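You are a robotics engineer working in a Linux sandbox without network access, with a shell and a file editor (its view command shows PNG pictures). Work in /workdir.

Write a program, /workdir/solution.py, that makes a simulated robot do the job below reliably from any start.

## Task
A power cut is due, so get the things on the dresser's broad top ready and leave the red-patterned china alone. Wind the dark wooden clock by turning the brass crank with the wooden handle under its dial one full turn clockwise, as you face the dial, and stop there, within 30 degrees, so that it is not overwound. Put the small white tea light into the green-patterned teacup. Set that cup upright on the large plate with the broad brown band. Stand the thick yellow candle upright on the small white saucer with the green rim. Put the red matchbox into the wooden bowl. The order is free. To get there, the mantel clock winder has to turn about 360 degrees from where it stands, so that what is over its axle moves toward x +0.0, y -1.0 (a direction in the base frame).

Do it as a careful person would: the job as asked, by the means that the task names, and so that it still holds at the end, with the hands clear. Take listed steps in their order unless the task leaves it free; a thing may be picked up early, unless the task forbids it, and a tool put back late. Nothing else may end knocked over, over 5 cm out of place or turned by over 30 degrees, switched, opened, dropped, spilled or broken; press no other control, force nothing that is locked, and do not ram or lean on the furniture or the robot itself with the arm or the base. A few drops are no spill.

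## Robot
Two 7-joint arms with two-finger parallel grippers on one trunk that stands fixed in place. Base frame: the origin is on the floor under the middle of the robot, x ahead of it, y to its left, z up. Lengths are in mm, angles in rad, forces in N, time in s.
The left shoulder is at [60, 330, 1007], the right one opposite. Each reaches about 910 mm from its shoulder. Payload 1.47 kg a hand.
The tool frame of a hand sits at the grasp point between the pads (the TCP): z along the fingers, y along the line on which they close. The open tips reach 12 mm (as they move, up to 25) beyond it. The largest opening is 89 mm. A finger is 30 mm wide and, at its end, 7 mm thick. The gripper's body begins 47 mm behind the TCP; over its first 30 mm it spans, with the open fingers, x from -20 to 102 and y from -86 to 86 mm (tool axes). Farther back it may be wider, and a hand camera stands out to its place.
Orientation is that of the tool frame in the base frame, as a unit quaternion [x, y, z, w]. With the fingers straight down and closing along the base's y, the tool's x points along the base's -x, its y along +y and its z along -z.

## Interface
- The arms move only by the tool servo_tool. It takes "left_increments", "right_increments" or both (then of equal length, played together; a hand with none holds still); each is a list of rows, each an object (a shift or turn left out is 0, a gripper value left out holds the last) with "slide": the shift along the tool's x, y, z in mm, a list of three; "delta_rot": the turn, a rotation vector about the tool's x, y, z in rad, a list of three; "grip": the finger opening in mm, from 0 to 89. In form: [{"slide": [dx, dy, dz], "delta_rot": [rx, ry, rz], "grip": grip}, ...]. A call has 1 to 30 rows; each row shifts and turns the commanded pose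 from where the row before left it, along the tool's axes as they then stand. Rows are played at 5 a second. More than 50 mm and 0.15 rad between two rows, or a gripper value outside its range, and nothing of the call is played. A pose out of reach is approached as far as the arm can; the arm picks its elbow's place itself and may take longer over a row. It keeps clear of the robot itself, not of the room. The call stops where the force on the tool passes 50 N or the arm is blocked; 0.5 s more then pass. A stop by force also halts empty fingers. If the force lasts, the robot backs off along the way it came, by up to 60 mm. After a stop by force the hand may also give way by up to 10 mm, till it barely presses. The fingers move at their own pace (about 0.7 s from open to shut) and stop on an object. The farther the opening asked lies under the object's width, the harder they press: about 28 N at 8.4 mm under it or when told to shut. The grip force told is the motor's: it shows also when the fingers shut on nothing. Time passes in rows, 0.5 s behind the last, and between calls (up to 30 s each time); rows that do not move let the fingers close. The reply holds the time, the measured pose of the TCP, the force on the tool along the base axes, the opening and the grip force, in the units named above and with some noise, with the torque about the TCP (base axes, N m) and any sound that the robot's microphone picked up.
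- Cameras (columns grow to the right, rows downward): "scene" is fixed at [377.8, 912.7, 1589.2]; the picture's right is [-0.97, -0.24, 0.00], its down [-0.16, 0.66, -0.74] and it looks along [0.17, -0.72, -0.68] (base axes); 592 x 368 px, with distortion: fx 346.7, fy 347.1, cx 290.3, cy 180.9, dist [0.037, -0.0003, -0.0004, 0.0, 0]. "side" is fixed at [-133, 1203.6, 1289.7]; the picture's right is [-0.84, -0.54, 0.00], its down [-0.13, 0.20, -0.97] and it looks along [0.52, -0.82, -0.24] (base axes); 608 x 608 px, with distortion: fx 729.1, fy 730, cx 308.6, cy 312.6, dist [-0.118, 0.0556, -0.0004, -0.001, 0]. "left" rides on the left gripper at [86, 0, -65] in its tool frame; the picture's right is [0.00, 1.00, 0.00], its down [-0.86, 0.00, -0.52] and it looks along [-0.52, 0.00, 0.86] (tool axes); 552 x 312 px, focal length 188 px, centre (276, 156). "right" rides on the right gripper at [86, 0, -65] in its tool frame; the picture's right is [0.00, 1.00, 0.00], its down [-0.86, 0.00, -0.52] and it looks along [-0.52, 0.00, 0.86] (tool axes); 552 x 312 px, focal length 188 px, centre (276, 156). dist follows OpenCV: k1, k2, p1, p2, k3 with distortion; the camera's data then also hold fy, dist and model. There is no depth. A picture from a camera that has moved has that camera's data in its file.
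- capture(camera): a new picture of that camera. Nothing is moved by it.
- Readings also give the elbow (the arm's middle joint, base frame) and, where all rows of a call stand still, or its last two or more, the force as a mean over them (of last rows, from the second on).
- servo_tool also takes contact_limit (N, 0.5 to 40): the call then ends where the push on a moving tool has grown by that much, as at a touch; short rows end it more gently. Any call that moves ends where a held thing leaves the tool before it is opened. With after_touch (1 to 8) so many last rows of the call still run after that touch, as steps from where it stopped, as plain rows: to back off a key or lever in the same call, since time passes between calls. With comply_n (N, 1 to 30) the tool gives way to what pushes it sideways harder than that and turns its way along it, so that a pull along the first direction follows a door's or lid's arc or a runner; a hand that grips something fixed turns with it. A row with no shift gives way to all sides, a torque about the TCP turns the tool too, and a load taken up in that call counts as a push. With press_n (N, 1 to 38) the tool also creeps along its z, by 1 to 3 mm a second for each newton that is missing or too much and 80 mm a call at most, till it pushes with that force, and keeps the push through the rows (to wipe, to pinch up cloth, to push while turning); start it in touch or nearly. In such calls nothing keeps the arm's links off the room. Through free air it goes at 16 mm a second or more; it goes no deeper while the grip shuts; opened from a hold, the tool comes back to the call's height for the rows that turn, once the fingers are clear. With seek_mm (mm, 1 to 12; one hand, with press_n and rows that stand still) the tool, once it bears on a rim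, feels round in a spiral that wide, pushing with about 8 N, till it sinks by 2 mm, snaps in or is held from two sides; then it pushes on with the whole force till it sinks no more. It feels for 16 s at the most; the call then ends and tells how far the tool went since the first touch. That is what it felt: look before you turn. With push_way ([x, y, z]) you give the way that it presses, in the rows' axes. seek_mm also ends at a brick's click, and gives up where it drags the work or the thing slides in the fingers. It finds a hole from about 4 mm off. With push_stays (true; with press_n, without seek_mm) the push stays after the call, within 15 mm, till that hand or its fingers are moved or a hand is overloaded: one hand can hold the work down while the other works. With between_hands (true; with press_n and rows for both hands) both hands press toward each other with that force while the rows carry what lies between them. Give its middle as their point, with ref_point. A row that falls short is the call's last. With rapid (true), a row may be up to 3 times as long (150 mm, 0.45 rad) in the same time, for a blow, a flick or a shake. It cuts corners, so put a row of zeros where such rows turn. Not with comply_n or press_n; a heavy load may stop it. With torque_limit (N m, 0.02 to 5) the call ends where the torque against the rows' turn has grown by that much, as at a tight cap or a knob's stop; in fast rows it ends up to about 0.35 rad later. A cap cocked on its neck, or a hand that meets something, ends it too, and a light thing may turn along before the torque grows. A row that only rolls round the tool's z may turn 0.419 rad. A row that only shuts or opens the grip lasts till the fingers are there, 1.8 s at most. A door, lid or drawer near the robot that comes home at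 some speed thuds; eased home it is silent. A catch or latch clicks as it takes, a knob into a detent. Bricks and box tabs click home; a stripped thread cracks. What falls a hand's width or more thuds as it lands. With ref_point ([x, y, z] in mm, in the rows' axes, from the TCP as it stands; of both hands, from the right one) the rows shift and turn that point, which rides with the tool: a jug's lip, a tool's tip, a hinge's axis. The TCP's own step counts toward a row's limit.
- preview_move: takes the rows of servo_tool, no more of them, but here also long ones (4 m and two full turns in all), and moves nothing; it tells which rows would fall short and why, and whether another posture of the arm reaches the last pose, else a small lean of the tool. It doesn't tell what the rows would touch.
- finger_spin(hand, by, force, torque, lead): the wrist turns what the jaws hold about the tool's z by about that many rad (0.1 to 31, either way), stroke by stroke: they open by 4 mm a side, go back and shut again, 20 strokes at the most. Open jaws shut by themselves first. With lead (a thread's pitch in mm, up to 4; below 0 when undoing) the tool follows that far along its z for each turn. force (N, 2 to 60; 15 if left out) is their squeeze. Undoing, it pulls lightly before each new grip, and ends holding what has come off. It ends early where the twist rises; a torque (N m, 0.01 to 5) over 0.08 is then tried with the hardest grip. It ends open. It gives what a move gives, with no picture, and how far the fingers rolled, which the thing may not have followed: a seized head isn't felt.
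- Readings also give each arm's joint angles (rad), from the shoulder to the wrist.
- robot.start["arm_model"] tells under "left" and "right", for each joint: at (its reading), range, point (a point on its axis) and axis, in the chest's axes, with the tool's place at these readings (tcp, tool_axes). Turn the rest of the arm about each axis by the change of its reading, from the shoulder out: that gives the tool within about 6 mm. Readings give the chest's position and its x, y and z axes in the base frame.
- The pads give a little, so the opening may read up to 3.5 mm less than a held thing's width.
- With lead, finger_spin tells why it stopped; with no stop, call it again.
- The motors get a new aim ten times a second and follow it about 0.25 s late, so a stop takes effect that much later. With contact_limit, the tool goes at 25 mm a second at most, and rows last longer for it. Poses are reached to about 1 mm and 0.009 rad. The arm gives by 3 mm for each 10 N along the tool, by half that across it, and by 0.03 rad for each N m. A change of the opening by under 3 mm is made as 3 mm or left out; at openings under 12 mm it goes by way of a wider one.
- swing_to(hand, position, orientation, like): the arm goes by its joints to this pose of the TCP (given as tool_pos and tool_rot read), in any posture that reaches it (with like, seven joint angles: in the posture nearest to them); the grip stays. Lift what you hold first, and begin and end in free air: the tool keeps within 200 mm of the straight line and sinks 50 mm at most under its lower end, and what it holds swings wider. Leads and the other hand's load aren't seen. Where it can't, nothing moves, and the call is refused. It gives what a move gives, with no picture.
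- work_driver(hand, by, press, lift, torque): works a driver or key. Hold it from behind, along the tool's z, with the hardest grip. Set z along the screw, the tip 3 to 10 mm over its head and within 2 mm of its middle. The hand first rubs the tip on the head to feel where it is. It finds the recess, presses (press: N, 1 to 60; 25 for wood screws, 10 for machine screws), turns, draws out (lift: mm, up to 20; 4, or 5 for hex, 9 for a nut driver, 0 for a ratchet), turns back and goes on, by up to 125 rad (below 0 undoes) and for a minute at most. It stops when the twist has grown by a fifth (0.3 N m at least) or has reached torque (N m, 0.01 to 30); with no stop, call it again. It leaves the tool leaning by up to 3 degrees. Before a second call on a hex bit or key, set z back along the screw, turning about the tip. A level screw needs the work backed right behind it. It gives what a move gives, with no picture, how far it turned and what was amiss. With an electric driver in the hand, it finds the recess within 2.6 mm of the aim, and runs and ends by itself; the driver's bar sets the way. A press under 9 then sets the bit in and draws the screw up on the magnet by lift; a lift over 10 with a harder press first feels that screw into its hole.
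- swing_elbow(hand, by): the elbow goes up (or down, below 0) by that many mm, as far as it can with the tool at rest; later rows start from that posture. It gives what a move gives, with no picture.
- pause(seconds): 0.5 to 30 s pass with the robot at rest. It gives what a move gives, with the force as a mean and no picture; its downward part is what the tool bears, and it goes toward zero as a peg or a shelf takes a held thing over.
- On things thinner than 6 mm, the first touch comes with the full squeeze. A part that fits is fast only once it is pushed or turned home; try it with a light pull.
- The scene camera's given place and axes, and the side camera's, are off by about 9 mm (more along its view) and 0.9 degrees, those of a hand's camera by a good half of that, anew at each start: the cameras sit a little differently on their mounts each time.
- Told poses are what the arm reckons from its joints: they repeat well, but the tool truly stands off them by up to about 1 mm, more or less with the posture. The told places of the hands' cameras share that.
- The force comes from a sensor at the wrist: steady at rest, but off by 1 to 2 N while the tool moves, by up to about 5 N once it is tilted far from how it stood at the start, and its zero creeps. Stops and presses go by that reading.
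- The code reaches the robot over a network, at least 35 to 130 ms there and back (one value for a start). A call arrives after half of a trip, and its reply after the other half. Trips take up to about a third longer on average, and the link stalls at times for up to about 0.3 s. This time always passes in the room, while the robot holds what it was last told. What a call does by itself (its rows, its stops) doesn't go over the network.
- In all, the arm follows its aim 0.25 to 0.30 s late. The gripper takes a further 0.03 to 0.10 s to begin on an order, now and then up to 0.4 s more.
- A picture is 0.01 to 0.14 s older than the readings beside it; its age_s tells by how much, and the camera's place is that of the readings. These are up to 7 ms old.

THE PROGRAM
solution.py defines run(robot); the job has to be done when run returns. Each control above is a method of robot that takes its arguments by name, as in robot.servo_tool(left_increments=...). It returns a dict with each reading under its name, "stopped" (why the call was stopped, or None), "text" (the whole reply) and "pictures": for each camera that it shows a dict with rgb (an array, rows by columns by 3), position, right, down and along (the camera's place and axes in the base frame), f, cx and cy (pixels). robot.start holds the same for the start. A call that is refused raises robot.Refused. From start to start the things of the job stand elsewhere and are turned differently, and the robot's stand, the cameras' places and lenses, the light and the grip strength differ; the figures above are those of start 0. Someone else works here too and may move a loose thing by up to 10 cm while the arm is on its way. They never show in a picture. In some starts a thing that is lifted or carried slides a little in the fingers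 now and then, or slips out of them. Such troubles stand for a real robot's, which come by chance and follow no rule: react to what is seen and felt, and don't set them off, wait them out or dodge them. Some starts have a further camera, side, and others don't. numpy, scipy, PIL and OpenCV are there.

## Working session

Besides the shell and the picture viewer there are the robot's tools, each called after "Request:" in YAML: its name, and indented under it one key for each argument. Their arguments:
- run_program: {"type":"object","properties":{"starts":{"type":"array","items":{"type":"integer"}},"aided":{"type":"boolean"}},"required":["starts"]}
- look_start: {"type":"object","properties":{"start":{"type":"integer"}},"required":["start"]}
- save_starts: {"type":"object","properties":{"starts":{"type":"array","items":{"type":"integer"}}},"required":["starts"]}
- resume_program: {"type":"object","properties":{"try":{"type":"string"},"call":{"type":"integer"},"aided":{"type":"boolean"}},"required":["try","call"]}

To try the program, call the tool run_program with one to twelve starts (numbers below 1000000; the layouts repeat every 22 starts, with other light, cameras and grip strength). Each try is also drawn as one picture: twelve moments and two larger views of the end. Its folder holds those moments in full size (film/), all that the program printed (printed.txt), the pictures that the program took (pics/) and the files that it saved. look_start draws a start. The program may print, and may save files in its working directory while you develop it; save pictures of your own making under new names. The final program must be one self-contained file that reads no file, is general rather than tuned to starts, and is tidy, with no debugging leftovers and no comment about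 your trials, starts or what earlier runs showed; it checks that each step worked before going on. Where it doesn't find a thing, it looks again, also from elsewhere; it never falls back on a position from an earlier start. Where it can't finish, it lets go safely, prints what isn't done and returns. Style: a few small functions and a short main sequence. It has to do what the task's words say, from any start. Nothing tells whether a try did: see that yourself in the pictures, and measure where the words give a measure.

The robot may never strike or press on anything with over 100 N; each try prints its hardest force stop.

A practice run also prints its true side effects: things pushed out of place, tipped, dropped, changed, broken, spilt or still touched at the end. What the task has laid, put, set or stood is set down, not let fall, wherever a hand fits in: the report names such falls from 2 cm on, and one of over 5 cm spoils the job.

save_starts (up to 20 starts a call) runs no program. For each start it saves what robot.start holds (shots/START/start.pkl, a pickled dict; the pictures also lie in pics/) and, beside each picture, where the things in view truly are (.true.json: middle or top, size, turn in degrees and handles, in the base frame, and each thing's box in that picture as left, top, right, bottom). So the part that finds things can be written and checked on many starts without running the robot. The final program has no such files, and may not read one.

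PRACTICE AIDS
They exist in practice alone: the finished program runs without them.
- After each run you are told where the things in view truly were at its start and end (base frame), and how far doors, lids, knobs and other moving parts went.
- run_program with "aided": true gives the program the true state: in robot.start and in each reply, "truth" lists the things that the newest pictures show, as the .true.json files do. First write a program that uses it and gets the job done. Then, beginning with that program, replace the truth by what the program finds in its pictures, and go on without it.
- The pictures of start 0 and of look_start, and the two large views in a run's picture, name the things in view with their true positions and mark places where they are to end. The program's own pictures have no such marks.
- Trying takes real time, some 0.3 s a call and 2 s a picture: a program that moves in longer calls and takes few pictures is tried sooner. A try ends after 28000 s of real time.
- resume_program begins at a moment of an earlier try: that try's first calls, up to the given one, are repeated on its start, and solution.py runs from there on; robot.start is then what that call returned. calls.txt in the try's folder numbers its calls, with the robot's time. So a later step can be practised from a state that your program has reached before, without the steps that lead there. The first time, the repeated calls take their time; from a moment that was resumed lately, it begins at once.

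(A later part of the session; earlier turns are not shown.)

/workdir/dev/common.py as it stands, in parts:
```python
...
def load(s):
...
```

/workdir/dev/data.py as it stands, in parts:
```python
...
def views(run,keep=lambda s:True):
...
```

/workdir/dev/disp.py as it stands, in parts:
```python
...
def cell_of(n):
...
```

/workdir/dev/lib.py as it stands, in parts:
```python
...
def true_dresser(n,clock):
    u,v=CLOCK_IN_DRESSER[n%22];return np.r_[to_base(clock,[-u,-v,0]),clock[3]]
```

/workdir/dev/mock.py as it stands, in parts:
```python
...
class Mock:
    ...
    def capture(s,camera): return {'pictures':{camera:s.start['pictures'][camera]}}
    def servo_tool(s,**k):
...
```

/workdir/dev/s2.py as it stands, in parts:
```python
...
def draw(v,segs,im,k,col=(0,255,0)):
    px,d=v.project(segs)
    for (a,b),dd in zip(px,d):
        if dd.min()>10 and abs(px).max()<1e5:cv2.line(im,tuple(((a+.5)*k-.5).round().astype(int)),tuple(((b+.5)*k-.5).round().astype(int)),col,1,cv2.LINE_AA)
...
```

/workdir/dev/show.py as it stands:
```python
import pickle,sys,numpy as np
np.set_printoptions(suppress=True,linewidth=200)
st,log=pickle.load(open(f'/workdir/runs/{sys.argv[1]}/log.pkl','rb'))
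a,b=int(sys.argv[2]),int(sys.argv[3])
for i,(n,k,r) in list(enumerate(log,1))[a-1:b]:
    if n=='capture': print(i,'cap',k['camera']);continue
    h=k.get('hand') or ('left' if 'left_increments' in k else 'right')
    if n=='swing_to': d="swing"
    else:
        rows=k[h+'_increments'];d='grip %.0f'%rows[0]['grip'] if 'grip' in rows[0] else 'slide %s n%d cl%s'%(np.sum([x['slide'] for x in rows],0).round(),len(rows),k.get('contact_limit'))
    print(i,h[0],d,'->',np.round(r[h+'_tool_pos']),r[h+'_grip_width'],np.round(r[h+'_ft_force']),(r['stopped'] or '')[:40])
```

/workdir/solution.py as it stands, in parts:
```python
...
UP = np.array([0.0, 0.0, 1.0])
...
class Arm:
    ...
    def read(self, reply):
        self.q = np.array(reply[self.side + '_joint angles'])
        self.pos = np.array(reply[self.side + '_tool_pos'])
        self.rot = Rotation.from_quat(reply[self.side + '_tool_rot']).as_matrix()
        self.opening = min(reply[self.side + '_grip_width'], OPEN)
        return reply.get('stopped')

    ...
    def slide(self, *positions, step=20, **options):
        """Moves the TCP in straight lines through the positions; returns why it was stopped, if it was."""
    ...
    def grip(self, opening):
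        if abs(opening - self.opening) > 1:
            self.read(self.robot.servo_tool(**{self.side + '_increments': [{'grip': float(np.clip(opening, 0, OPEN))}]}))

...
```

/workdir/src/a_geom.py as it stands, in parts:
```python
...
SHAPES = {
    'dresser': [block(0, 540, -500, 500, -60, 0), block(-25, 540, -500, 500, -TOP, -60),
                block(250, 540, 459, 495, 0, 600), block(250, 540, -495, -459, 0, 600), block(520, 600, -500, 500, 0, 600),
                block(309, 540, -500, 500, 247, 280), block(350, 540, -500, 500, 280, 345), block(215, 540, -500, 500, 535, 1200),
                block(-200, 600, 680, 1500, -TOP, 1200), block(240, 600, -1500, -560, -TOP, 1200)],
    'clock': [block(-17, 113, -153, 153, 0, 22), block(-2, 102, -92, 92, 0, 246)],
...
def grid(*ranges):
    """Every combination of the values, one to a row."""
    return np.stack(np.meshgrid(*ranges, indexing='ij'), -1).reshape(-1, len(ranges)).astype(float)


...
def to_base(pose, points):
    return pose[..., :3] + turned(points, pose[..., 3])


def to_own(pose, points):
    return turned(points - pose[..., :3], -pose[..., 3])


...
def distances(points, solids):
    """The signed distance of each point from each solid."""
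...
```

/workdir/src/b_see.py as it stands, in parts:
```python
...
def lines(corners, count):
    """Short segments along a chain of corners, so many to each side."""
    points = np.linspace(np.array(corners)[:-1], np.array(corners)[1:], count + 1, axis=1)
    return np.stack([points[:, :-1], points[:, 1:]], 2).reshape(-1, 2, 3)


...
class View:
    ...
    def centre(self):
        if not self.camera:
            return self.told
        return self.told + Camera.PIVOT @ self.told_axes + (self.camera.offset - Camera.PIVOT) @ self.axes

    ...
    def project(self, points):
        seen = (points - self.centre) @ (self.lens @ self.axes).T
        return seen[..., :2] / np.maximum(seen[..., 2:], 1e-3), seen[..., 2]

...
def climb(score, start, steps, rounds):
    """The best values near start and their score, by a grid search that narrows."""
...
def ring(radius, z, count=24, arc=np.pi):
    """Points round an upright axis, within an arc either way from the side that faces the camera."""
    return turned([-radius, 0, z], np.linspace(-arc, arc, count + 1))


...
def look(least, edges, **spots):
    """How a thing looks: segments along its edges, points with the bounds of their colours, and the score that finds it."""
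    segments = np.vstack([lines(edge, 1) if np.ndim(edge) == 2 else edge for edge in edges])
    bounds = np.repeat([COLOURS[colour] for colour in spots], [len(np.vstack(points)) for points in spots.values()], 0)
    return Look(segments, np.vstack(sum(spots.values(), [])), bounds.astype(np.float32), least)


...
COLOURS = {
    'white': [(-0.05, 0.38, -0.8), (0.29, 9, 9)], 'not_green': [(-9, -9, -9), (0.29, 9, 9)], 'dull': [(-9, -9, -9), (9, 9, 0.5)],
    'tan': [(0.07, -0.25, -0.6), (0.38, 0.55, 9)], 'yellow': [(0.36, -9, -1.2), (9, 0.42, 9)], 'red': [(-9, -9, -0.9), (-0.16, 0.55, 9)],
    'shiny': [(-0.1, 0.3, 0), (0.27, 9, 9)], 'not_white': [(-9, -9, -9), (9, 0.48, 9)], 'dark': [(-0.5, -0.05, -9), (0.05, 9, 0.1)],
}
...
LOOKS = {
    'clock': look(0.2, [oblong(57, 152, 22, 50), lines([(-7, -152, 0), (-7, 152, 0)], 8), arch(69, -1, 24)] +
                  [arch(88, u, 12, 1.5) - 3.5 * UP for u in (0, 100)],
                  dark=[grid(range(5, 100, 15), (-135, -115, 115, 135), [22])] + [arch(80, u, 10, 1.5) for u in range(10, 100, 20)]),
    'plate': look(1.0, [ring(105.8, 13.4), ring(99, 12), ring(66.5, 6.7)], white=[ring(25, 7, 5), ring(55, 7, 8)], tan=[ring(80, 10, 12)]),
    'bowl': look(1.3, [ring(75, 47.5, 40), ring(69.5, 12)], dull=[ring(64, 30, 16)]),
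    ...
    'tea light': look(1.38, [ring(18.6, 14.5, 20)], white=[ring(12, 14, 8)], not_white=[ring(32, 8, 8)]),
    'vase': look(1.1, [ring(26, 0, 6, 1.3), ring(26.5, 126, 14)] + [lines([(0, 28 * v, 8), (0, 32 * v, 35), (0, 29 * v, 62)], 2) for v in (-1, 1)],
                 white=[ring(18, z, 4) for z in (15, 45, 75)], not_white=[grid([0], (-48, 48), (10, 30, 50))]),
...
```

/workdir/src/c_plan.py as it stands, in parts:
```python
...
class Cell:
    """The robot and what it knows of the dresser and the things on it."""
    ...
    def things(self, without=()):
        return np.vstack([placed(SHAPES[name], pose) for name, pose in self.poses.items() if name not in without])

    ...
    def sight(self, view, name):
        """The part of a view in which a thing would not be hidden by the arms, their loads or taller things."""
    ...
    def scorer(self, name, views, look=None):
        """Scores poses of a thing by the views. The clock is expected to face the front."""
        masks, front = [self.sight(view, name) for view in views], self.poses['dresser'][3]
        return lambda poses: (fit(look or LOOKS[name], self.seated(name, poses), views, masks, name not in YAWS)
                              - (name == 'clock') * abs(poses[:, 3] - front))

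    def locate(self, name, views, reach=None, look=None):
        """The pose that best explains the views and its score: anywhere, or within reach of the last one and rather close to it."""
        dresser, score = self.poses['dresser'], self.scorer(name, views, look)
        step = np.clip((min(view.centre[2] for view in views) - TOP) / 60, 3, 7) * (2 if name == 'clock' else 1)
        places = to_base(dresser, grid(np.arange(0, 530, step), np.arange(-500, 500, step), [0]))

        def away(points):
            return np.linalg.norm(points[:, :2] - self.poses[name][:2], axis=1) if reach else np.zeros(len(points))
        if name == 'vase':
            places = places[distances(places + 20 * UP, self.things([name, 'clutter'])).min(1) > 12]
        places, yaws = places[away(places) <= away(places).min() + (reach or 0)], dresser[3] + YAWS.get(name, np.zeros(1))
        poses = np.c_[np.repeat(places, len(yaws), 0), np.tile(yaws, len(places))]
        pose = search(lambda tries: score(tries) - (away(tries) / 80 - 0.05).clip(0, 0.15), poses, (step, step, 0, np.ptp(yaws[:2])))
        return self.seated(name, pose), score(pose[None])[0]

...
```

Request:
resume_program:
  try: "016_start64"
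  call: 77

```text
start 64: the program ran to its end; ended at 165 s after 4 calls; force stops 0; side effects: green cup tipped; green cup is still touched; picture: runs/018_start64/film.png
truly, at the start (base frame, mm): mantel clock winder middle [621.0, -63.0, 951.0], turned to 0.0 degrees (shut 0.0, open 360.0); tea light middle [515.0, -233.0, 907.0], turned 11.0 degrees; teacup middle [415.0, -414.0, 932.0], turned -35.0 degrees; brown-rimmed plate middle [342.0, -577.0, 908.0], turned -45.0 degrees; candle middle [170.0, -648.0, 945.0], turned -135.0 degrees; saucer middle [406.0, -407.0, 905.0], turned -37.0 degrees; matchbox middle [425.0, -737.0, 908.0], turned 102.0 degrees; wooden dish middle [708.0, -498.0, 923.0], turned 95.0 degrees; teacup middle [589.0, -698.0, 1202.0], turned -162.0 degrees; saucer middle [600.0, -694.0, 1176.0], turned -125.0 degrees; teacup middle [691.0, -595.0, 1202.0], turned -165.0 degrees; saucer middle [702.0, -592.0, 1176.0], turned -73.0 degrees; teacup middle [486.0, -800.0, 1202.0], turned -165.0 degrees; saucer middle [497.0, -797.0, 1176.0], turned -116.0 degrees; pencil middle [718.0, -293.0, 993.0], turned -135.0 degrees; pencil middle [718.0, -274.0, 993.0], turned 135.0 degrees
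truly, at the end (base frame, mm): mantel clock winder middle [621.0, -63.0, 951.0], turned to 0.0 degrees (shut 0.0, open 360.0); teacup middle [379.0, -496.0, 946.0], turned -26.0 degrees; brown-rimmed plate middle [339.0, -585.0, 908.0], turned -46.0 degrees; candle middle [170.0, -648.0, 945.0], turned -135.0 degrees; saucer middle [406.0, -407.0, 905.0], turned -37.0 degrees; matchbox middle [709.0, -498.0, 916.0], turned 150.0 degrees; wooden dish middle [708.0, -498.0, 923.0], turned 95.0 degrees; dresser right drawer middle [418.0, -548.0, 769.0], slid to 0.0 (shut 0.0, open 336.0); saucer middle [600.0, -694.0, 1176.0], turned -125.0 degrees; teacup middle [589.0, -698.0, 1202.0], turned -162.0 degrees; saucer middle [497.0, -797.0, 1176.0], turned -116.0 degrees; teacup middle [486.0, -800.0, 1202.0], turned -165.0 degrees; saucer middle [702.0, -592.0, 1176.0], turned -73.0 degrees; pencil middle [718.0, -293.0, 993.0], turned -135.0 degrees; teacup middle [691.0, -595.0, 1202.0], turned -165.0 degrees; pencil middle [718.0, -274.0, 993.0], turned 135.0 degrees
truly, parts that move: mantel clock winder turns from 0 (shut) to 360 (open) degrees: 0 at the start, 0 to 0 on the way, 0 at the end; dresser right drawer slides from 0 (shut) to 336 (open) mm: 0 at the start, 0 to 0 on the way, 0 at the end
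[ 406.2 -409.8  978.6] 76.4
stopped in row 9 (right hand): the held thing left the tool; the commanded pose is now the measured one [ 373.5 -498.6  981. ] 62.9
```

```bash
cd /workdir && sed -i 's/step=12),arm.pos/step=5),arm.pos/' solution.py
```

```text
(no output)
```

Request:
resume_program:
  try: "016_start64"
  call: 77

```text
start 64: the program ran to its end; ended at 166 s after 4 calls; force stops 0; side effects: green cup is still touched; picture: runs/019_start64/film.png
truly, at the start (base frame, mm): mantel clock winder middle [621.0, -63.0, 951.0], turned to 0.0 degrees (shut 0.0, open 360.0); tea light middle [515.0, -233.0, 907.0], turned 11.0 degrees; teacup middle [415.0, -414.0, 932.0], turned -35.0 degrees; brown-rimmed plate middle [342.0, -577.0, 908.0], turned -45.0 degrees; candle middle [170.0, -648.0, 945.0], turned -135.0 degrees; saucer middle [406.0, -407.0, 905.0], turned -37.0 degrees; matchbox middle [425.0, -737.0, 908.0], turned 102.0 degrees; wooden dish middle [708.0, -498.0, 923.0], turned 95.0 degrees; teacup middle [589.0, -698.0, 1202.0], turned -162.0 degrees; saucer middle [600.0, -694.0, 1176.0], turned -125.0 degrees; teacup middle [691.0, -595.0, 1202.0], turned -165.0 degrees; saucer middle [702.0, -592.0, 1176.0], turned -73.0 degrees; teacup middle [486.0, -800.0, 1202.0], turned -165.0 degrees; saucer middle [497.0, -797.0, 1176.0], turned -116.0 degrees; pencil middle [718.0, -293.0, 993.0], turned -135.0 degrees; pencil middle [718.0, -274.0, 993.0], turned 135.0 degrees
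truly, at the end (base frame, mm): mantel clock winder middle [621.0, -63.0, 951.0], turned to 0.0 degrees (shut 0.0, open 360.0); tea light middle [381.0, -465.0, 923.0], turned 116.0 degrees; teacup middle [391.0, -473.0, 937.0], turned -26.0 degrees; brown-rimmed plate middle [341.0, -581.0, 908.0], turned -44.0 degrees; candle middle [170.0, -648.0, 945.0], turned -135.0 degrees; saucer middle [406.0, -407.0, 905.0], turned -37.0 degrees; matchbox middle [709.0, -498.0, 916.0], turned 150.0 degrees; wooden dish middle [708.0, -498.0, 923.0], turned 95.0 degrees; dresser right drawer middle [418.0, -548.0, 769.0], slid to 0.0 (shut 0.0, open 336.0); saucer middle [600.0, -694.0, 1176.0], turned -125.0 degrees; teacup middle [589.0, -698.0, 1202.0], turned -162.0 degrees; pencil middle [718.0, -293.0, 993.0], turned -135.0 degrees; pencil middle [718.0, -274.0, 993.0], turned 135.0 degrees; saucer middle [702.0, -592.0, 1176.0], turned -73.0 degrees; pencil vase middle [728.0, -283.0, 963.0], turned -45.0 degrees; saucer middle [497.0, -797.0, 1176.0], turned -116.0 degrees
truly, parts that move: mantel clock winder turns from 0 (shut) to 360 (open) degrees: 0 at the start, 0 to 0 on the way, 0 at the end; dresser right drawer slides from 0 (shut) to 336 (open) mm: 0 at the start, 0 to 0 on the way, 0 at the end
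[ 406.2 -409.8  978.6] 76.4
stopped in row 14 (right hand): the held thing left the tool; the commanded pose is now the measured one [ 383.1 -472.3  979.1] 63.2
```

```bash
cd /workdir && sed -i 's/step=5),arm.pos/step=18),arm.pos/' solution.py
```

```text
(no output)
```

Request:
resume_program:
  try: "016_start64"
  call: 77

```text
start 64: the program ran to its end; ended at 165 s after 4 calls; force stops 0; side effects: green cup is still touched; picture: runs/020_start64/film.png
truly, at the start (base frame, mm): mantel clock winder middle [621.0, -63.0, 951.0], turned to 0.0 degrees (shut 0.0, open 360.0); tea light middle [515.0, -233.0, 907.0], turned 11.0 degrees; teacup middle [415.0, -414.0, 932.0], turned -35.0 degrees; brown-rimmed plate middle [342.0, -577.0, 908.0], turned -45.0 degrees; candle middle [170.0, -648.0, 945.0], turned -135.0 degrees; saucer middle [406.0, -407.0, 905.0], turned -37.0 degrees; matchbox middle [425.0, -737.0, 908.0], turned 102.0 degrees; wooden dish middle [708.0, -498.0, 923.0], turned 95.0 degrees; teacup middle [589.0, -698.0, 1202.0], turned -162.0 degrees; saucer middle [600.0, -694.0, 1176.0], turned -125.0 degrees; teacup middle [691.0, -595.0, 1202.0], turned -165.0 degrees; saucer middle [702.0, -592.0, 1176.0], turned -73.0 degrees; teacup middle [486.0, -800.0, 1202.0], turned -165.0 degrees; saucer middle [497.0, -797.0, 1176.0], turned -116.0 degrees; pencil middle [718.0, -293.0, 993.0], turned -135.0 degrees; pencil middle [718.0, -274.0, 993.0], turned 135.0 degrees
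truly, at the end (base frame, mm): mantel clock winder middle [621.0, -63.0, 951.0], turned to 0.0 degrees (shut 0.0, open 360.0); tea light middle [339.0, -575.0, 929.0], turned 106.0 degrees; teacup middle [349.0, -582.0, 943.0], turned -34.0 degrees; brown-rimmed plate middle [342.0, -577.0, 908.0], turned -45.0 degrees; candle middle [170.0, -648.0, 945.0], turned -135.0 degrees; saucer middle [406.0, -407.0, 905.0], turned -37.0 degrees; matchbox middle [709.0, -498.0, 916.0], turned 150.0 degrees; wooden dish middle [708.0, -498.0, 923.0], turned 95.0 degrees; dresser right drawer middle [418.0, -548.0, 769.0], slid to 0.0 (shut 0.0, open 336.0); saucer middle [497.0, -797.0, 1176.0], turned -116.0 degrees; saucer middle [600.0, -694.0, 1176.0], turned -125.0 degrees; teacup middle [486.0, -800.0, 1202.0], turned -165.0 degrees; teacup middle [589.0, -698.0, 1202.0], turned -162.0 degrees; saucer middle [702.0, -592.0, 1176.0], turned -73.0 degrees; teacup middle [691.0, -595.0, 1202.0], turned -165.0 degrees
truly, parts that move: mantel clock winder turns from 0 (shut) to 360 (open) degrees: 0 at the start, 0 to 0 on the way, 0 at the end; dresser right drawer slides from 0 (shut) to 336 (open) mm: 0 at the start, 0 to 0 on the way, 0 at the end
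[ 406.2 -409.8  978.6] 76.4
None [ 342.7 -577.7  978.6] 76.7
```

```bash
cd /workdir && cat src/[a-d]_*.py > solution.py; cat >> solution.py <<'E'

def run(robot):
    class A(Arm):
        def __init__(s,robot):s.robot=robot;s.side='right';s.read(robot.start)
    arm=A(robot)
    for i in range(9):
        r=robot.servo_tool(right_increments=[{'slide':(np.array([0,0,6 if i<4 else 0])@arm.rot).tolist()}]);arm.read(r)
        c=robot.capture(camera='right')
        print(r['t'],arm.pos[2],arm.opening,r['right_finger_force'],r['right_ft_force'][2],[(round(t['centre'][2]-arm.pos[2],1)) for t in c['truth'] if t['name']=='teacup' and t['centre'][2]<1100],r['stopped'])
E
```

```text
(no output)
```

Request:
resume_program:
  try: "016_start64"
  call: 77
  aided: true

```text
start 64: the program ran to its end; ended at 171 s after 18 calls; force stops 0; side effects: green cup is still touched; picture: runs/021_start64/film.png
truly, at the start (base frame, mm): mantel clock winder middle [621.0, -63.0, 951.0], turned to 0.0 degrees (shut 0.0, open 360.0); tea light middle [515.0, -233.0, 907.0], turned 11.0 degrees; teacup middle [415.0, -414.0, 932.0], turned -35.0 degrees; brown-rimmed plate middle [342.0, -577.0, 908.0], turned -45.0 degrees; candle middle [170.0, -648.0, 945.0], turned -135.0 degrees; saucer middle [406.0, -407.0, 905.0], turned -37.0 degrees; matchbox middle [425.0, -737.0, 908.0], turned 102.0 degrees; wooden dish middle [708.0, -498.0, 923.0], turned 95.0 degrees; teacup middle [589.0, -698.0, 1202.0], turned -162.0 degrees; saucer middle [600.0, -694.0, 1176.0], turned -125.0 degrees; teacup middle [691.0, -595.0, 1202.0], turned -165.0 degrees; saucer middle [702.0, -592.0, 1176.0], turned -73.0 degrees; teacup middle [486.0, -800.0, 1202.0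], turned -165.0 degrees; saucer middle [497.0, -797.0, 1176.0], turned -116.0 degrees; pencil middle [718.0, -293.0, 993.0], turned -135.0 degrees; pencil middle [718.0, -274.0, 993.0], turned 135.0 degrees
truly, at the end (base frame, mm): mantel clock winder middle [621.0, -63.0, 951.0], turned to 0.0 degrees (shut 0.0, open 360.0); tea light middle [404.0, -409.0, 966.0], turned 106.0 degrees; teacup middle [414.0, -416.0, 980.0], turned -35.0 degrees; brown-rimmed plate middle [342.0, -577.0, 908.0], turned -45.0 degrees; candle middle [170.0, -648.0, 945.0], turned -135.0 degrees; saucer middle [406.0, -407.0, 905.0], turned -37.0 degrees; matchbox middle [709.0, -498.0, 916.0], turned 150.0 degrees; wooden dish middle [708.0, -498.0, 923.0], turned 95.0 degrees; dresser right drawer middle [418.0, -548.0, 769.0], slid to 0.0 (shut 0.0, open 336.0); pencil middle [718.0, -293.0, 993.0], turned -135.0 degrees; pencil middle [718.0, -274.0, 993.0], turned 135.0 degrees; pencil vase middle [728.0, -283.0, 963.0], turned -45.0 degrees; pencil middle [737.0, -293.0, 993.0], turned -45.0 degrees; pencil middle [737.0, -274.0, 993.0], turned 45.0 degrees; saucer middle [600.0, -694.0, 1176.0], turned -125.0 degrees; saucer middle [702.0, -592.0, 1176.0], turned -73.0 degrees
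truly, parts that move: mantel clock winder turns from 0 (shut) to 360 (open) degrees: 0 at the start, 0 to 0 on the way, 0 at the end; dresser right drawer slides from 0 (shut) to 336 (open) mm: 0 at the start, 0 to 0 on the way, 0 at the end
163.1 984.3 76.4 28.1 -1.8 [np.float64(-22.3)] None
164.0 989.7 76.4 27.8 -1.6 [np.float64(-21.7)] None
165.0 996.0 76.4 28.0 -2.0 [np.float64(-22.0)] None
165.9 1002.0 76.4 27.9 -2.1 [np.float64(-22.0)] None
166.8 1002.3 76.4 27.7 -1.8 [np.float64(-22.3)] None
167.8 1002.2 76.4 28.3 -1.8 [np.float64(-22.2)] None
168.7 1002.2 76.4 28.0 -1.8 [np.float64(-22.2)] None
169.7 1002.2 76.4 27.9 -1.7 [np.float64(-22.2)] None
170.6 1002.2 76.4 28.1 -1.9 [np.float64(-22.2)] None
```

```bash
cd /workdir/dev && cp /tmp/keep_solution.py ../solution.py; cat carry.py; timeout 550 python carry.py 2>&1 | cut -c1-200 | tail -40
```

```text
from data import *
N={'candle':'candle','teacup':'cup','matchbox':'matchbox','tea light':'tea light'}
tot=0
for f in sorted(glob.glob('/workdir/runs/*/log.pkl')):
    run=f.split('/')[-2]
    if sys.argv[1:] and not any(run.startswith(a) for a in sys.argv[1:]):continue
    st,log=pickle.load(open(f,'rb'));T={};cur=None
    for i,(n,k,r) in enumerate(log,1):
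        tr={N[t['name']]:t for t in r.get('truth') or [] if t['name'] in N and t['centre'][2]<1150};T.update(tr)
        if n!='capture':
            for h in('left','right'):
                inc=k.get(h+'_increments')
                if inc and 'grip' in inc[0]:
                    if cur and cur['h']==h:
                        tot+=1
                        if cur['bad']:print(run,cur['n'],cur['i'],'T',round(r['t']-cur['t']),' '.join(cur['ev'][:14]))
                        cur=None
                    if r[h+'_finger_force']>15 and r[h+'_grip_width']>30:
                        w=r[h+'_grip_width'];p=np.array(r[h+'_tool_pos']);nm=min(T,key=lambda a:np.linalg.norm(T[a]['centre']-p)+(40 if a!='matchbox' and abs(JOBS[a].width-w)>6 else 0))
                        cur=dict(h=h,n=nm,i=i,t=r['t'],off=T[nm]['centre'][2]-p[2],ev=[],bad=0,F=r[h+'_finger_force'],last=0)
            if cur:
                h=cur['h'];cur['p']=np.array(r[h+'_tool_pos']);cur['now']=r['t']
                if r[h+'_finger_force']<.8*cur['F'] or 'left the' in (r['stopped'] or ''):cur['ev'].append('[%.1fs F%.0f w%.0f]'%(r['t']-cur['t'],r[h+'_finger_force'],r[h+'_grip_width']));cur['bad']=1
        if cur and cur['n'] in tr and n=='capture':
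            d=tr[cur['n']]['centre'][2]-cur['p'][2]-cur['off'];cur['ev'].append('%.0fs:%.0f/%d°'%(cur['now']-cur['t'],d,tr[cur['n']].get('tilt',0)));cur['bad']|=abs(d)>4 or tr[cur['n']].get('tilt',0)>5
print(tot)
010_start14 matchbox 103 T 32 26s:-6/1° 30s:-6/1°
011_start14 matchbox 179 T 39 34s:-5/4°
011_start14 candle 259 T 7 3s:-9/1°
012_start28 tea light 53 T 8 [4.0s F0 w26] [5.6s F0 w26] [7.1s F0 w26]
012_start28 cup 188 T 8 [3.8s F0 w63] [5.3s F0 w63] [6.7s F0 w63]
012_start31 candle 88 T 10 4s:-7/1°
012_start32 matchbox 46 T 24 18s:-6/1°
013_start28 matchbox 46 T 11 5s:-4/2°
013_start39 cup 134 T 111 5s:-3/7° 7s:-7/9° 13s:-8/9° 19s:-9/9° 23s:-7/9° 24s:-13/10° 30s:-13/9° 36s:-14/10° 39s:-13/9°
013_start39 candle 268 T 82 [1.4s F12 w60] 3s:-24/13° 4s:-24/13° 8s:-24/12°
013_start39 candle 372 T 8 3s:-7/1° 4s:-7/1°
014_start42 candle 94 T 10 1s:-0/0° [3.8s F0 w48] [5.9s F0 w48] [7.7s F0 w48] [8.8s F0 w48]
014_start45 tea light 83 T 17 4s:-3/1° 11s:-4/1° 12s:-4/1°
014_start45 candle 153 T 7 1s:-0/0° 3s:-6/0°
014_start46 candle 80 T 10 1s:-0/0° 6s:-6/0°
014_start47 matchbox 52 T 12 7s:-4/15°
015_start28 matchbox 47 T 13 7s:-7/8°
015_start45 matchbox 38 T 16 [1.4s F0 w37] 9s:-4/2° 10s:-4/1°
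016_start45 tea light 33 T 6 [1.4s F2 w34] [2.0s F0 w26] [3.5s F0 w26] [5.0s F0 w26]
016_start55 matchbox 45 T 18 12s:-7/5°
016_start58 matchbox 47 T 27 22s:-5/1°
016_start59 tea light 31 T 12 4s:-5/0°
016_start63 candle 118 T 21 1s:-1/0° 6s:-4/2° 14s:-4/2°
016_start64 cup 76 T 30 2s:-0/0° [4.1s F0 w63] [5.4s F0 w63] [6.8s F0 w63] [8.7s F0 w63] [10.2s F0 w63] [12.0s F0 w63] [14.2s F0 w63] 14s:-279/80° [17.1s F0 w63] [19.4s F0 w63] [21.7s F0 w63] [24.1s F
257
```

```bash
cd /workdir && cat src/[a-d]_*.py > solution.py; cat >> solution.py <<'E'

def run(robot):
    class A(Arm):
        def __init__(s,robot):s.robot=robot;s.side='right';s.read(robot.start)
    arm=A(robot);DEEP=15;STEP=10
    arm.slide(np.array([407,-410,954-DEEP]),step=6);arm.grip(63);arm.slide(arm.pos+45*UP,step=8)
    def rep(s):
        c=robot.capture(camera='right')
        print(arm.pos,arm.opening,[(round(float(t['centre'][2]-arm.pos[2]),1),t.get('tilt')) for t in c['truth'] if t['name']=='teacup' and t['centre'][2]<1100],s)
    rep('')
    rep(arm.slide(np.array([342,-577,arm.pos[2]]),step=STEP))
    robot.pause(seconds=2);rep('')
E
```

```text
(no output)
```

Request:
resume_program:
  try: "016_start64"
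  call: 75
  aided: true

```text
start 64: the program ran to its end; ended at 169 s after 8 calls; force stops 0; side effects: green cup is still touched; teacup was let fall 4 cm into its place; picture: runs/022_start64/film.png
truly, at the start (base frame, mm): mantel clock winder middle [621.0, -63.0, 951.0], turned to 0.0 degrees (shut 0.0, open 360.0); tea light middle [515.0, -233.0, 907.0], turned 11.0 degrees; teacup middle [415.0, -414.0, 932.0], turned -35.0 degrees; brown-rimmed plate middle [342.0, -577.0, 908.0], turned -45.0 degrees; candle middle [170.0, -648.0, 945.0], turned -135.0 degrees; saucer middle [406.0, -407.0, 905.0], turned -37.0 degrees; matchbox middle [425.0, -737.0, 908.0], turned 102.0 degrees; wooden dish middle [708.0, -498.0, 923.0], turned 95.0 degrees; teacup middle [589.0, -698.0, 1202.0], turned -162.0 degrees; saucer middle [600.0, -694.0, 1176.0], turned -125.0 degrees; teacup middle [691.0, -595.0, 1202.0], turned -165.0 degrees; saucer middle [702.0, -592.0, 1176.0], turned -73.0 degrees; teacup middle [486.0, -800.0, 1202.0], turned -165.0 degrees; saucer middle [497.0, -797.0, 1176.0], turned -116.0 degrees; pencil middle [718.0, -293.0, 993.0], turned -135.0 degrees; pencil middle [718.0, -274.0, 993.0], turned 135.0 degrees
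truly, at the end (base frame, mm): mantel clock winder middle [621.0, -63.0, 951.0], turned to 0.0 degrees (shut 0.0, open 360.0); tea light middle [383.0, -456.0, 924.0], turned 117.0 degrees; teacup middle [392.0, -467.0, 936.0], turned -25.0 degrees; brown-rimmed plate middle [342.0, -577.0, 908.0], turned -45.0 degrees; candle middle [170.0, -648.0, 945.0], turned -135.0 degrees; saucer middle [406.0, -407.0, 905.0], turned -37.0 degrees; matchbox middle [709.0, -498.0, 916.0], turned 150.0 degrees; wooden dish middle [708.0, -498.0, 923.0], turned 95.0 degrees; dresser right drawer middle [418.0, -548.0, 769.0], slid to 0.0 (shut 0.0, open 336.0); saucer middle [600.0, -694.0, 1176.0], turned -125.0 degrees; teacup middle [589.0, -698.0, 1202.0], turned -162.0 degrees; pencil middle [718.0, -293.0, 993.0], turned -135.0 degrees; pencil middle [718.0, -274.0, 993.0], turned 135.0 degrees; saucer middle [702.0, -592.0, 1176.0], turned -73.0 degrees; saucer middle [497.0, -797.0, 1176.0], turned -116.0 degrees; pencil vase middle [728.0, -283.0, 963.0], turned -45.0 degrees
truly, parts that move: mantel clock winder turns from 0 (shut) to 360 (open) degrees: 0 at the start, 0 to 0 on the way, 0 at the end; dresser right drawer slides from 0 (shut) to 336 (open) mm: 0 at the start, 0 to 0 on the way, 0 at the end; dresser left drawer slides from 0 (shut) to 336 (open) mm: 0 at the start, 0 to 0 on the way, 0 at the end
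[ 406.7 -410.2  984.4] 75.9 [(-7.4, 0)] 
[ 383.5 -471.3  984.7] 63.2 [(-48.7, 28)] stopped in row 7 (right hand): the held thing left the tool; the commanded pose is now the measured one
[ 383.5 -471.3  984.7] 63.2 [(-48.7, 28)]
```

```bash
cd /workdir && sed -i 's/STEP=10/STEP=35/' solution.py
```

```text
(no output)
```

Request:
resume_program:
  try: "016_start64"
  call: 75
  aided: true

```text
start 64: the program ran to its end; ended at 169 s after 8 calls; force stops 0; side effects: green cup is still touched; picture: runs/023_start64/film.png
truly, at the start (base frame, mm): mantel clock winder middle [621.0, -63.0, 951.0], turned to 0.0 degrees (shut 0.0, open 360.0); tea light middle [515.0, -233.0, 907.0], turned 11.0 degrees; teacup middle [415.0, -414.0, 932.0], turned -35.0 degrees; brown-rimmed plate middle [342.0, -577.0, 908.0], turned -45.0 degrees; candle middle [170.0, -648.0, 945.0], turned -135.0 degrees; saucer middle [406.0, -407.0, 905.0], turned -37.0 degrees; matchbox middle [425.0, -737.0, 908.0], turned 102.0 degrees; wooden dish middle [708.0, -498.0, 923.0], turned 95.0 degrees; teacup middle [589.0, -698.0, 1202.0], turned -162.0 degrees; saucer middle [600.0, -694.0, 1176.0], turned -125.0 degrees; teacup middle [691.0, -595.0, 1202.0], turned -165.0 degrees; saucer middle [702.0, -592.0, 1176.0], turned -73.0 degrees; teacup middle [486.0, -800.0, 1202.0], turned -165.0 degrees; saucer middle [497.0, -797.0, 1176.0], turned -116.0 degrees; pencil middle [718.0, -293.0, 993.0], turned -135.0 degrees; pencil middle [718.0, -274.0, 993.0], turned 135.0 degrees
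truly, at the end (base frame, mm): mantel clock winder middle [621.0, -63.0, 951.0], turned to 0.0 degrees (shut 0.0, open 360.0); tea light middle [341.0, -577.0, 963.0], turned 106.0 degrees; teacup middle [351.0, -583.0, 977.0], turned -34.0 degrees; brown-rimmed plate middle [342.0, -577.0, 908.0], turned -45.0 degrees; candle middle [170.0, -648.0, 945.0], turned -135.0 degrees; saucer middle [406.0, -407.0, 905.0], turned -37.0 degrees; matchbox middle [709.0, -498.0, 916.0], turned 150.0 degrees; wooden dish middle [708.0, -498.0, 923.0], turned 95.0 degrees; dresser right drawer middle [418.0, -548.0, 769.0], slid to 0.0 (shut 0.0, open 336.0); saucer middle [497.0, -797.0, 1176.0], turned -116.0 degrees; saucer middle [600.0, -694.0, 1176.0], turned -125.0 degrees; teacup middle [486.0, -800.0, 1202.0], turned -165.0 degrees; teacup middle [589.0, -698.0, 1202.0], turned -162.0 degrees; saucer middle [702.0, -592.0, 1176.0], turned -73.0 degrees; teacup middle [691.0, -595.0, 1202.0], turned -165.0 degrees
truly, parts that move: mantel clock winder turns from 0 (shut) to 360 (open) degrees: 0 at the start, 0 to 0 on the way, 0 at the end; dresser right drawer slides from 0 (shut) to 336 (open) mm: 0 at the start, 0 to 0 on the way, 0 at the end
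[ 406.7 -410.2  984.4] 75.9 [(-7.4, 0)] 
[ 342.9 -577.9  984.6] 75.9 [(-7.6, 0)] None
[ 342.9 -577.9  984.6] 75.9 [(-7.6, 0)]
```

```bash
cd /workdir/dev && cp /tmp/keep_solution.py ../solution.py; rm -rf ../runs/01[789]_start64 ../runs/02[0-3]_start64; cat vase.py | head -40; for r in 55 63; do python show.py 016_start$r 1 24 | grep cap | tr '\n' ';'; done
```

```text
from s9 import *
out=[];VV={}
for run in RUNS:
    if run<'011':continue
    S=[s for s in views(run,lambda s:s['own'] and 0<s['i']<30)][:4]
    if 'vase' not in S[0]['T']:continue
    f=f'/workdir/runs/{run}/tilt.pkl'
    for s in S:
        if os.path.exists(f):s['v'].camera.tilt=pickle.load(open(f,'rb'))[s['cam']]
    T=S[0]['T'];c=Cell.__new__(Cell);c.poses={k:p for k,p in T.items() if k!='crank'};c.poses['dresser']=true_dresser(int(run[9:]),T['clock']);VV[run]=(c,[s['v'] for s in S],T['vase'])
    if run[-2:] in('35','33','26'):
      for s in S:
        v=s['v'];k=4;im=cv2.resize((255*(v.rgb/255)**.7*(.7+.3*c.sight(v,'vase')[...,None])).astype(np.uint8),None,fx=k,fy=k,interpolation=cv2.INTER_CUBIC);p=T['vase'].copy();p[3]=np.arctan2(*(p[:2]-v.centre[:2])[::-1])
        draw(v,to_base(p,np.vstack([LOOKS['vase'].segments,lines(ring(28,0,8,1.5),1)])),im,k);px=v.project(p[:3]+70*UP)[0]*k
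        out.append(cv2.getRectSubPix(im,(330,330),(float(px[0]),float(px[1]))))
cv2.imwrite('/tmp/a.png',np.vstack([np.hstack(out[i:i+4]) for i in range(0,len(out),4)])[...,::-1])
def ev(lk):
    R=[]
    for run,(c,V,T) in VV.items():
        p,sc=c.locate('vase',V,None,lk);R.append('%d/%.2f'%(np.linalg.norm((p-T)[:2]),sc))
    print(' '.join(R))
ev(None)
if len(sys.argv)>1:exec(open(sys.argv[1]).read())
6 cap left;9 cap left;14 cap right;19 cap left;6 cap right;8 cap right;18 cap right;22 cap right;
```

```bash
cd /workdir/dev && cat > vase2.py <<'E'
from s9 import *
out=[];VV={}
for run in RUNS:
    if run<'012':continue
    S=[s for s in views(run,lambda s:s['own'] and 0<s['i']<34)][:4]
    if 'vase' not in S[0]['T']:continue
    f=f'/workdir/runs/{run}/tilt.pkl'
    for s in S:
        if os.path.exists(f):s['v'].camera.tilt=pickle.load(open(f,'rb'))[s['cam']]
    T=S[0]['T'];c=Cell.__new__(Cell);c.poses={k:p for k,p in T.items() if k!='crank'};c.poses['dresser']=true_dresser(int(run[9:]),T['clock']);VV[run]=(c,[s['v'] for s in S],T['vase'])
    if run in('016_start55','016_start63','016_start61'):
      for s in S:
        v=s['v'];k=4;im=cv2.resize((255*(v.rgb/255)**.7*(.7+.3*c.sight(v,'vase')[...,None])).astype(np.uint8),None,fx=k,fy=k,interpolation=cv2.INTER_CUBIC);p=T['vase'].copy();p[3]=np.arctan2(*(p[:2]-v.centre[:2])[::-1])
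        draw(v,to_base(p,np.vstack([LOOKS['vase'].segments])),im,k);px=v.project(p[:3]+90*UP)[0]*k
        out.append(cv2.getRectSubPix(im,(360,360),(float(px[0]),float(px[1]))))
    for s in S:s['v'].camera.arm=None;s['v'].wood=None;s['v'].rgb=s['v'].rgb.astype(np.uint8)
cv2.imwrite('/tmp/a.png',np.vstack([np.hstack(out[i:i+4]) for i in range(0,len(out),4)])[...,::-1])
pickle.dump(VV,open('/tmp/VV.pkl','wb'))
E
timeout 570 python vase2.py
```

```text
(no output)
```

View /tmp/a.png

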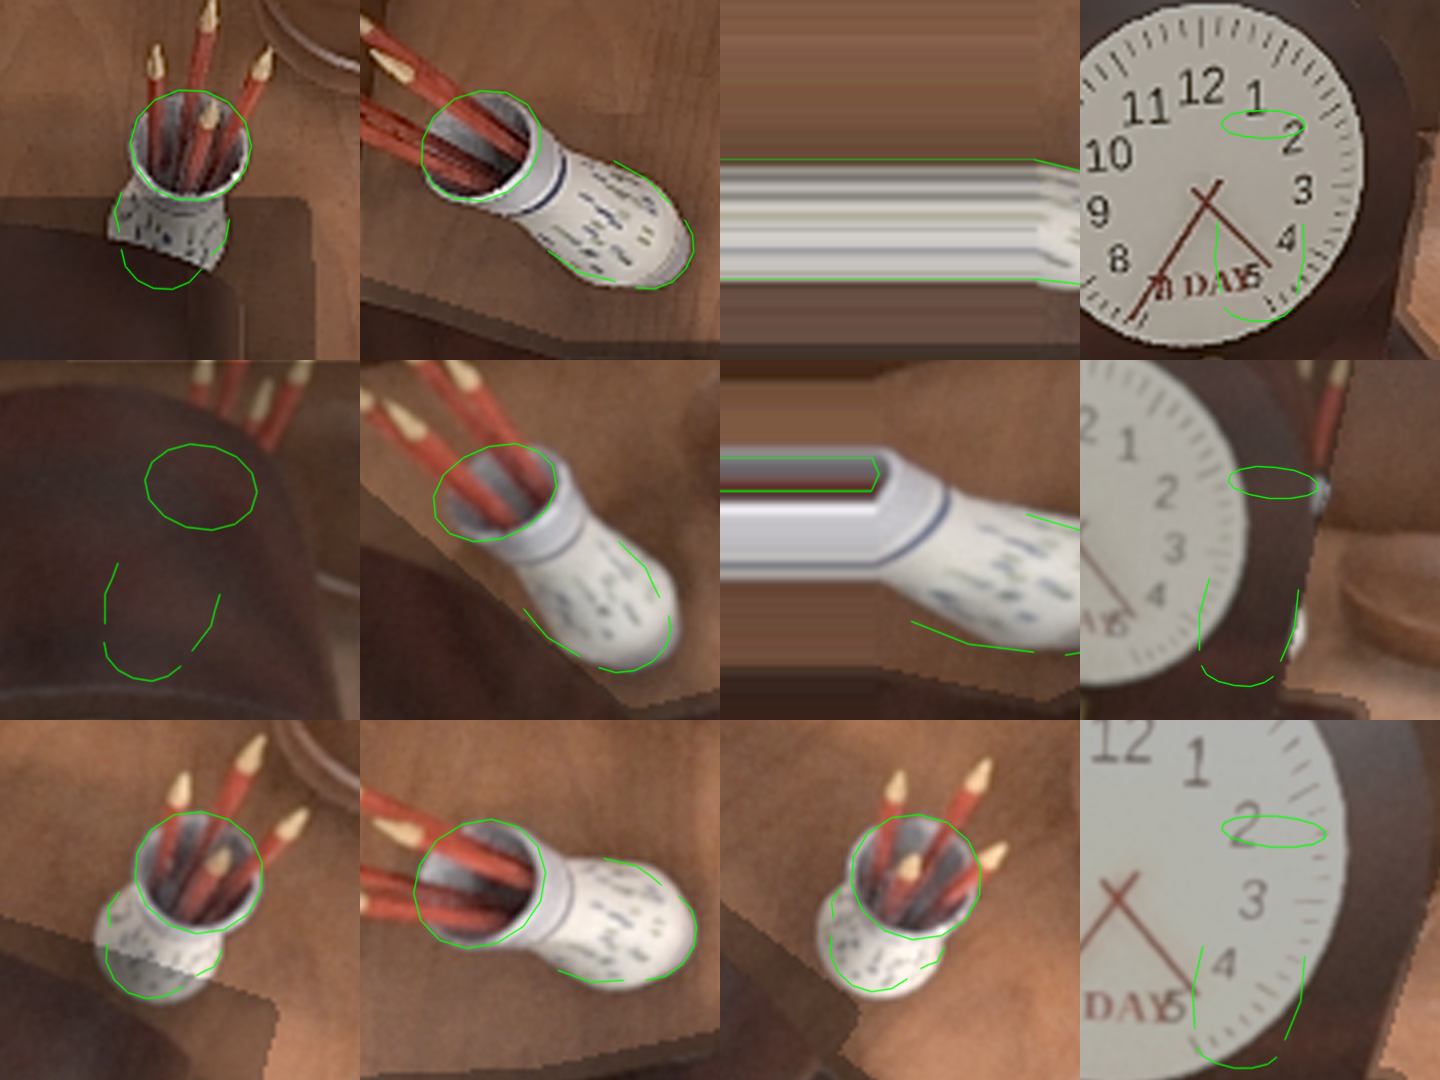

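```bash
cd /workdir/dev && cat > vase3.py <<'E'
from s2 import *
VV=pickle.load(open('/tmp/VV.pkl','rb'))
sides=[lines([(0, 28 * v, 8), (0, 32 * v, 35), (0, 29 * v, 62)], 2) for v in (-1, 1)]
axis=grid([0],[0],range(15,90,10));W=[ring(18, z, 4) for z in (15, 45, 75)]
COLOURS['dim']=[(-9,-9,-9),(0.1,9,0.6)]
L=[LOOKS['vase'],
   look(1,[ring(26.5,126,14),lines([(-5,-32,20),(-5,-33,45)],2),lines([(-5,32,20),(-5,33,45)],2),ring(26,0,6,1.3)],white=W+[axis],not_white=[grid([0],(-48,48),(10,30,50))],red=[grid((-4,4),(-6,0,6),[120])]),
   look(1,[ring(26.5,126,14),ring(26,0,6,1.3)]+sides,white=[ring(12,z,5) for z in(15,35,55,75)],not_white=[grid([0],(-48,48),(10,30,50)),grid([0],(-42,42),(100,125)),grid([0],(-8,0,8),(150,))]),
   ]
R=[]
for run in list(VV)[int(sys.argv[1])::2]:
    c,V,T=VV[run];out=[];d=c.poses['dresser']
    pl=to_base(d,grid(np.arange(0,530,7),np.arange(-500,500,7),[0]));pl=pl[distances(pl+20*UP,c.things(['vase'])).min(1)>12];pl=pl[np.linalg.norm((pl-T[:3])[:,:2],axis=1)>45];P=np.c_[pl,0*pl[:,0]]
    for lk in L:
        sc=c.scorer('vase',V,lk);t=climb(sc,T,(4,4,0,0),3)[1];s=np.concatenate([sc(p) for p in np.array_split(P,5)]);f,fs=climb(sc,P[s.argmax()],(3,3,0,0),3)
        out+= [t,fs]
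        if t-fs<.25:print(run,L.index(lk) if 0 else '',round(t,2),round(fs,2),'false at',to_own(d,f[:3])[:2].round(),'true',to_own(d,T[:3])[:2].round(),'variant',len(out)//2-1)
    R.append(out)
R=np.array(R);print('true min',R[:,::2].min(0).round(2),'false max',R[:,1::2].max(0).round(2),'margin min',(R[:,::2]-R[:,1::2]).min(0).round(2),'mean',(R[:,::2]-R[:,1::2]).mean(0).round(2))
E
export OMP_NUM_THREADS=1 OPENBLAS_NUM_THREADS=1; (timeout 560 python vase3.py 0 > /tmp/m1.txt 2>&1 & timeout 560 python vase3.py 1 > /tmp/m2.txt 2>&1; wait); cat /tmp/m1.txt /tmp/m2.txt
```

```text
012_start30  1.22 0.99 false at [264. 395.] true [287. 200.] variant 0
016_start55  1.11 1.01 false at [180. 428.] true [230. 275.] variant 0
016_start55  1.15 0.97 false at [178. 411.] true [230. 275.] variant 1
016_start55  1.26 1.02 false at [175. 384.] true [230. 275.] variant 2
016_start63  0.98 1.15 false at [  -8. -199.] true [230. 266.] variant 0
016_start63  0.96 1.03 false at [  -9. -150.] true [230. 266.] variant 1
016_start63  1.05 0.98 false at [ 100. -398.] true [230. 266.] variant 2
true min [0.98 0.96 1.05] false max [1.15 1.03 1.08] margin min [-0.17 -0.06  0.07] mean [0.46 0.46 0.45]
014_start41  1.16 1.16 false at [236. 498.] true [230. 266.] variant 0
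015_start49  1.5 1.33 false at [227. 494.] true [230. 315.] variant 0
015_start49  1.42 1.22 false at [227. 490.] true [230. 315.] variant 1
015_start49  1.48 1.29 false at [227. 494.] true [230. 315.] variant 2
true min [1.16 1.15 1.26] false max [1.33 1.22 1.29] margin min [0.01 0.2  0.19] mean [0.42 0.42 0.42]
```

```bash
cd /workdir && python - <<'E'
p='src/b_see.py';s=open(p).read()
a=s.index("    'vase': look(");b=s.index("}\nGLARE")
s=s[:a]+"""    'vase': look(1.2, [ring(26, 0, 6, 1.3), ring(26.5, 126, 14)] + [lines([(0, 28 * v, 8), (0, 32 * v, 35), (0, 29 * v, 62)], 2) for v in (-1, 1)],
                 white=[ring(12, z, 5) for z in (15, 35, 55, 75)],
                 not_white=[grid([0], (-48, 48), (10, 30, 50)), grid([0], (-42, 42), (100, 125)), grid([0], (-8, 0, 8), [150])]),
"""+s[b:]
open(p,'w').write(s)
p='src/c_plan.py';s=open(p).read()
s=s.replace("""        places = to_base(dresser, grid(np.arange(0, 530, step), np.arange(-500, 500, step), [0]))
""","""        inset = 0.9 * SHAPES[name][0][7]
        places = to_base(dresser, grid(np.arange(inset, 530 - inset, step), np.arange(inset - 500, 500 - inset, step), [0]))
""")
open(p,'w').write(s)
E
cd dev; cat > vase4.py <<'E'
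from s2 import *
VV=pickle.load(open('/tmp/VV.pkl','rb'))
for run in list(VV)[int(sys.argv[1])::2]:
    c,V,T=VV[run];p,s=c.locate('vase',V);print(run[2:3]+run[9:],'%d/%.2f'%(np.linalg.norm((p-T)[:2]),s),end='; ')
print()
E
export OMP_NUM_THREADS=1 OPENBLAS_NUM_THREADS=1; (timeout 560 python vase4.py 0 > /tmp/m1.txt 2>&1 & timeout 560 python vase4.py 1 > /tmp/m2.txt 2>&1; wait); cat /tmp/m1.txt /tmp/m2.txt
python - <<'E'
from disp import *
for nm in('plate','bowl','candle','cup','saucer','tea light','matchbox'):
    U=np.array([to_own(c.poses['dresser'],c.poses[nm][:3]) for c in map(cell_of,range(22))]);print(nm,U.min(0)[:2].round(),U.max(0)[:2].round())
E
```

```text
228 5/1.48; 230 4/1.38; 232 1/1.56; 328 3/1.49; 334 0/1.37; 337 2/1.42; 339 4/1.51; 439 2/1.48; 442 2/1.55; 445 2/1.57; 447 1/1.42; 528 4/1.49; 548 3/1.48; 550 3/1.54; 552 1/1.39; 645 3/1.56; 655 3/1.26; 657 7/1.51; 659 1/1.46; 661 4/1.44; 663 5/1.05; 
229 0/1.54; 231 0/1.34; 236 3/1.39; 333 5/1.30; 335 1/1.41; 338 2/1.35; 340 4/1.52; 441 4/1.27; 443 0/1.54; 446 1/1.54; 466 1/1.29; 545 2/1.54; 549 1/1.48; 551 2/1.54; 553 4/1.36; 654 1/1.48; 656 3/1.44; 658 2/1.38; 660 1/1.42; 662 1/1.40; 664 5/1.54; 
plate [ 104. -352.] [ 363. -150.]
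bowl [ 268. -109.] [444. 173.]
candle [  30. -489.] [ 223. -314.]
cup [  53. -152.] [175.   1.]
saucer [  55. -152.] [177.   0.]
tea light [  25. -180.] [152. 180.]
matchbox [  29. -477.] [ 410. -221.]
```

```bash
cd /workdir && python - <<'E'
p='src/c_plan.py';s=open(p).read()
s=s.replace("inset = 0.9 * SHAPES[name][0][7]","inset = 36 * (name == 'vase')")
open(p,'w').write(s)
E
cd dev; python - <<'E'
from disp import *
for n in range(22):
    c=cell_of(n);u=to_own(c.poses['dresser'],c.poses['candle'][:3]);m=to_own(c.poses['dresser'],c.poses['matchbox'][:3])
    if u[1]<-440 or m[1]<-440:print(n,u.round(),m.round())
E
python s9.py 016,61,7,matchbox 2>&1 | tail -1; python show.py 016_start61 1 34 | grep cap | tr '\n' ';';python show.py 016_start64 1 24 | grep cap | tr '\n' ';'
```

```text
0 [ 129. -469.    0.] [ 370. -391.    0.]
3 [ 165. -470.    0.] [ 294. -428.    0.]
4 [ 141. -472.    0.] [  73. -375.    0.]
6 [ 189. -469.    0.] [ 311. -287.    0.]
9 [  52. -443.    0.] [ 300. -416.    0.]
10 [ 119. -456.    0.] [ 377. -261.    0.]
11 [ 209. -476.    0.] [ 165. -387.    0.]
12 [  79. -479.    0.] [ 336. -399.    0.]
13 [  46. -448.    0.] [ 307. -232.    0.]
14 [  71. -386.    0.] [  65. -477.    0.]
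15 [  69. -471.    0.] [ 355. -380.    0.]
16 [  30. -419.    0.] [ 201. -459.    0.]
18 [ 116. -453.    0.] [ 338. -403.    0.]
19 [ 207. -486.    0.] [ 139. -269.    0.]
20 [  94. -489.    0.] [ 337. -371.    0.]
21 [  41. -459.    0.] [ 410. -389.    0.]
IndexError: list index out of range
4 cap left;6 cap left;8 cap left;12 cap left;19 cap right;22 cap right;28 cap right;32 cap right;34 cap right;5 cap left;8 cap left;10 cap left;15 cap left;22 cap right;
```

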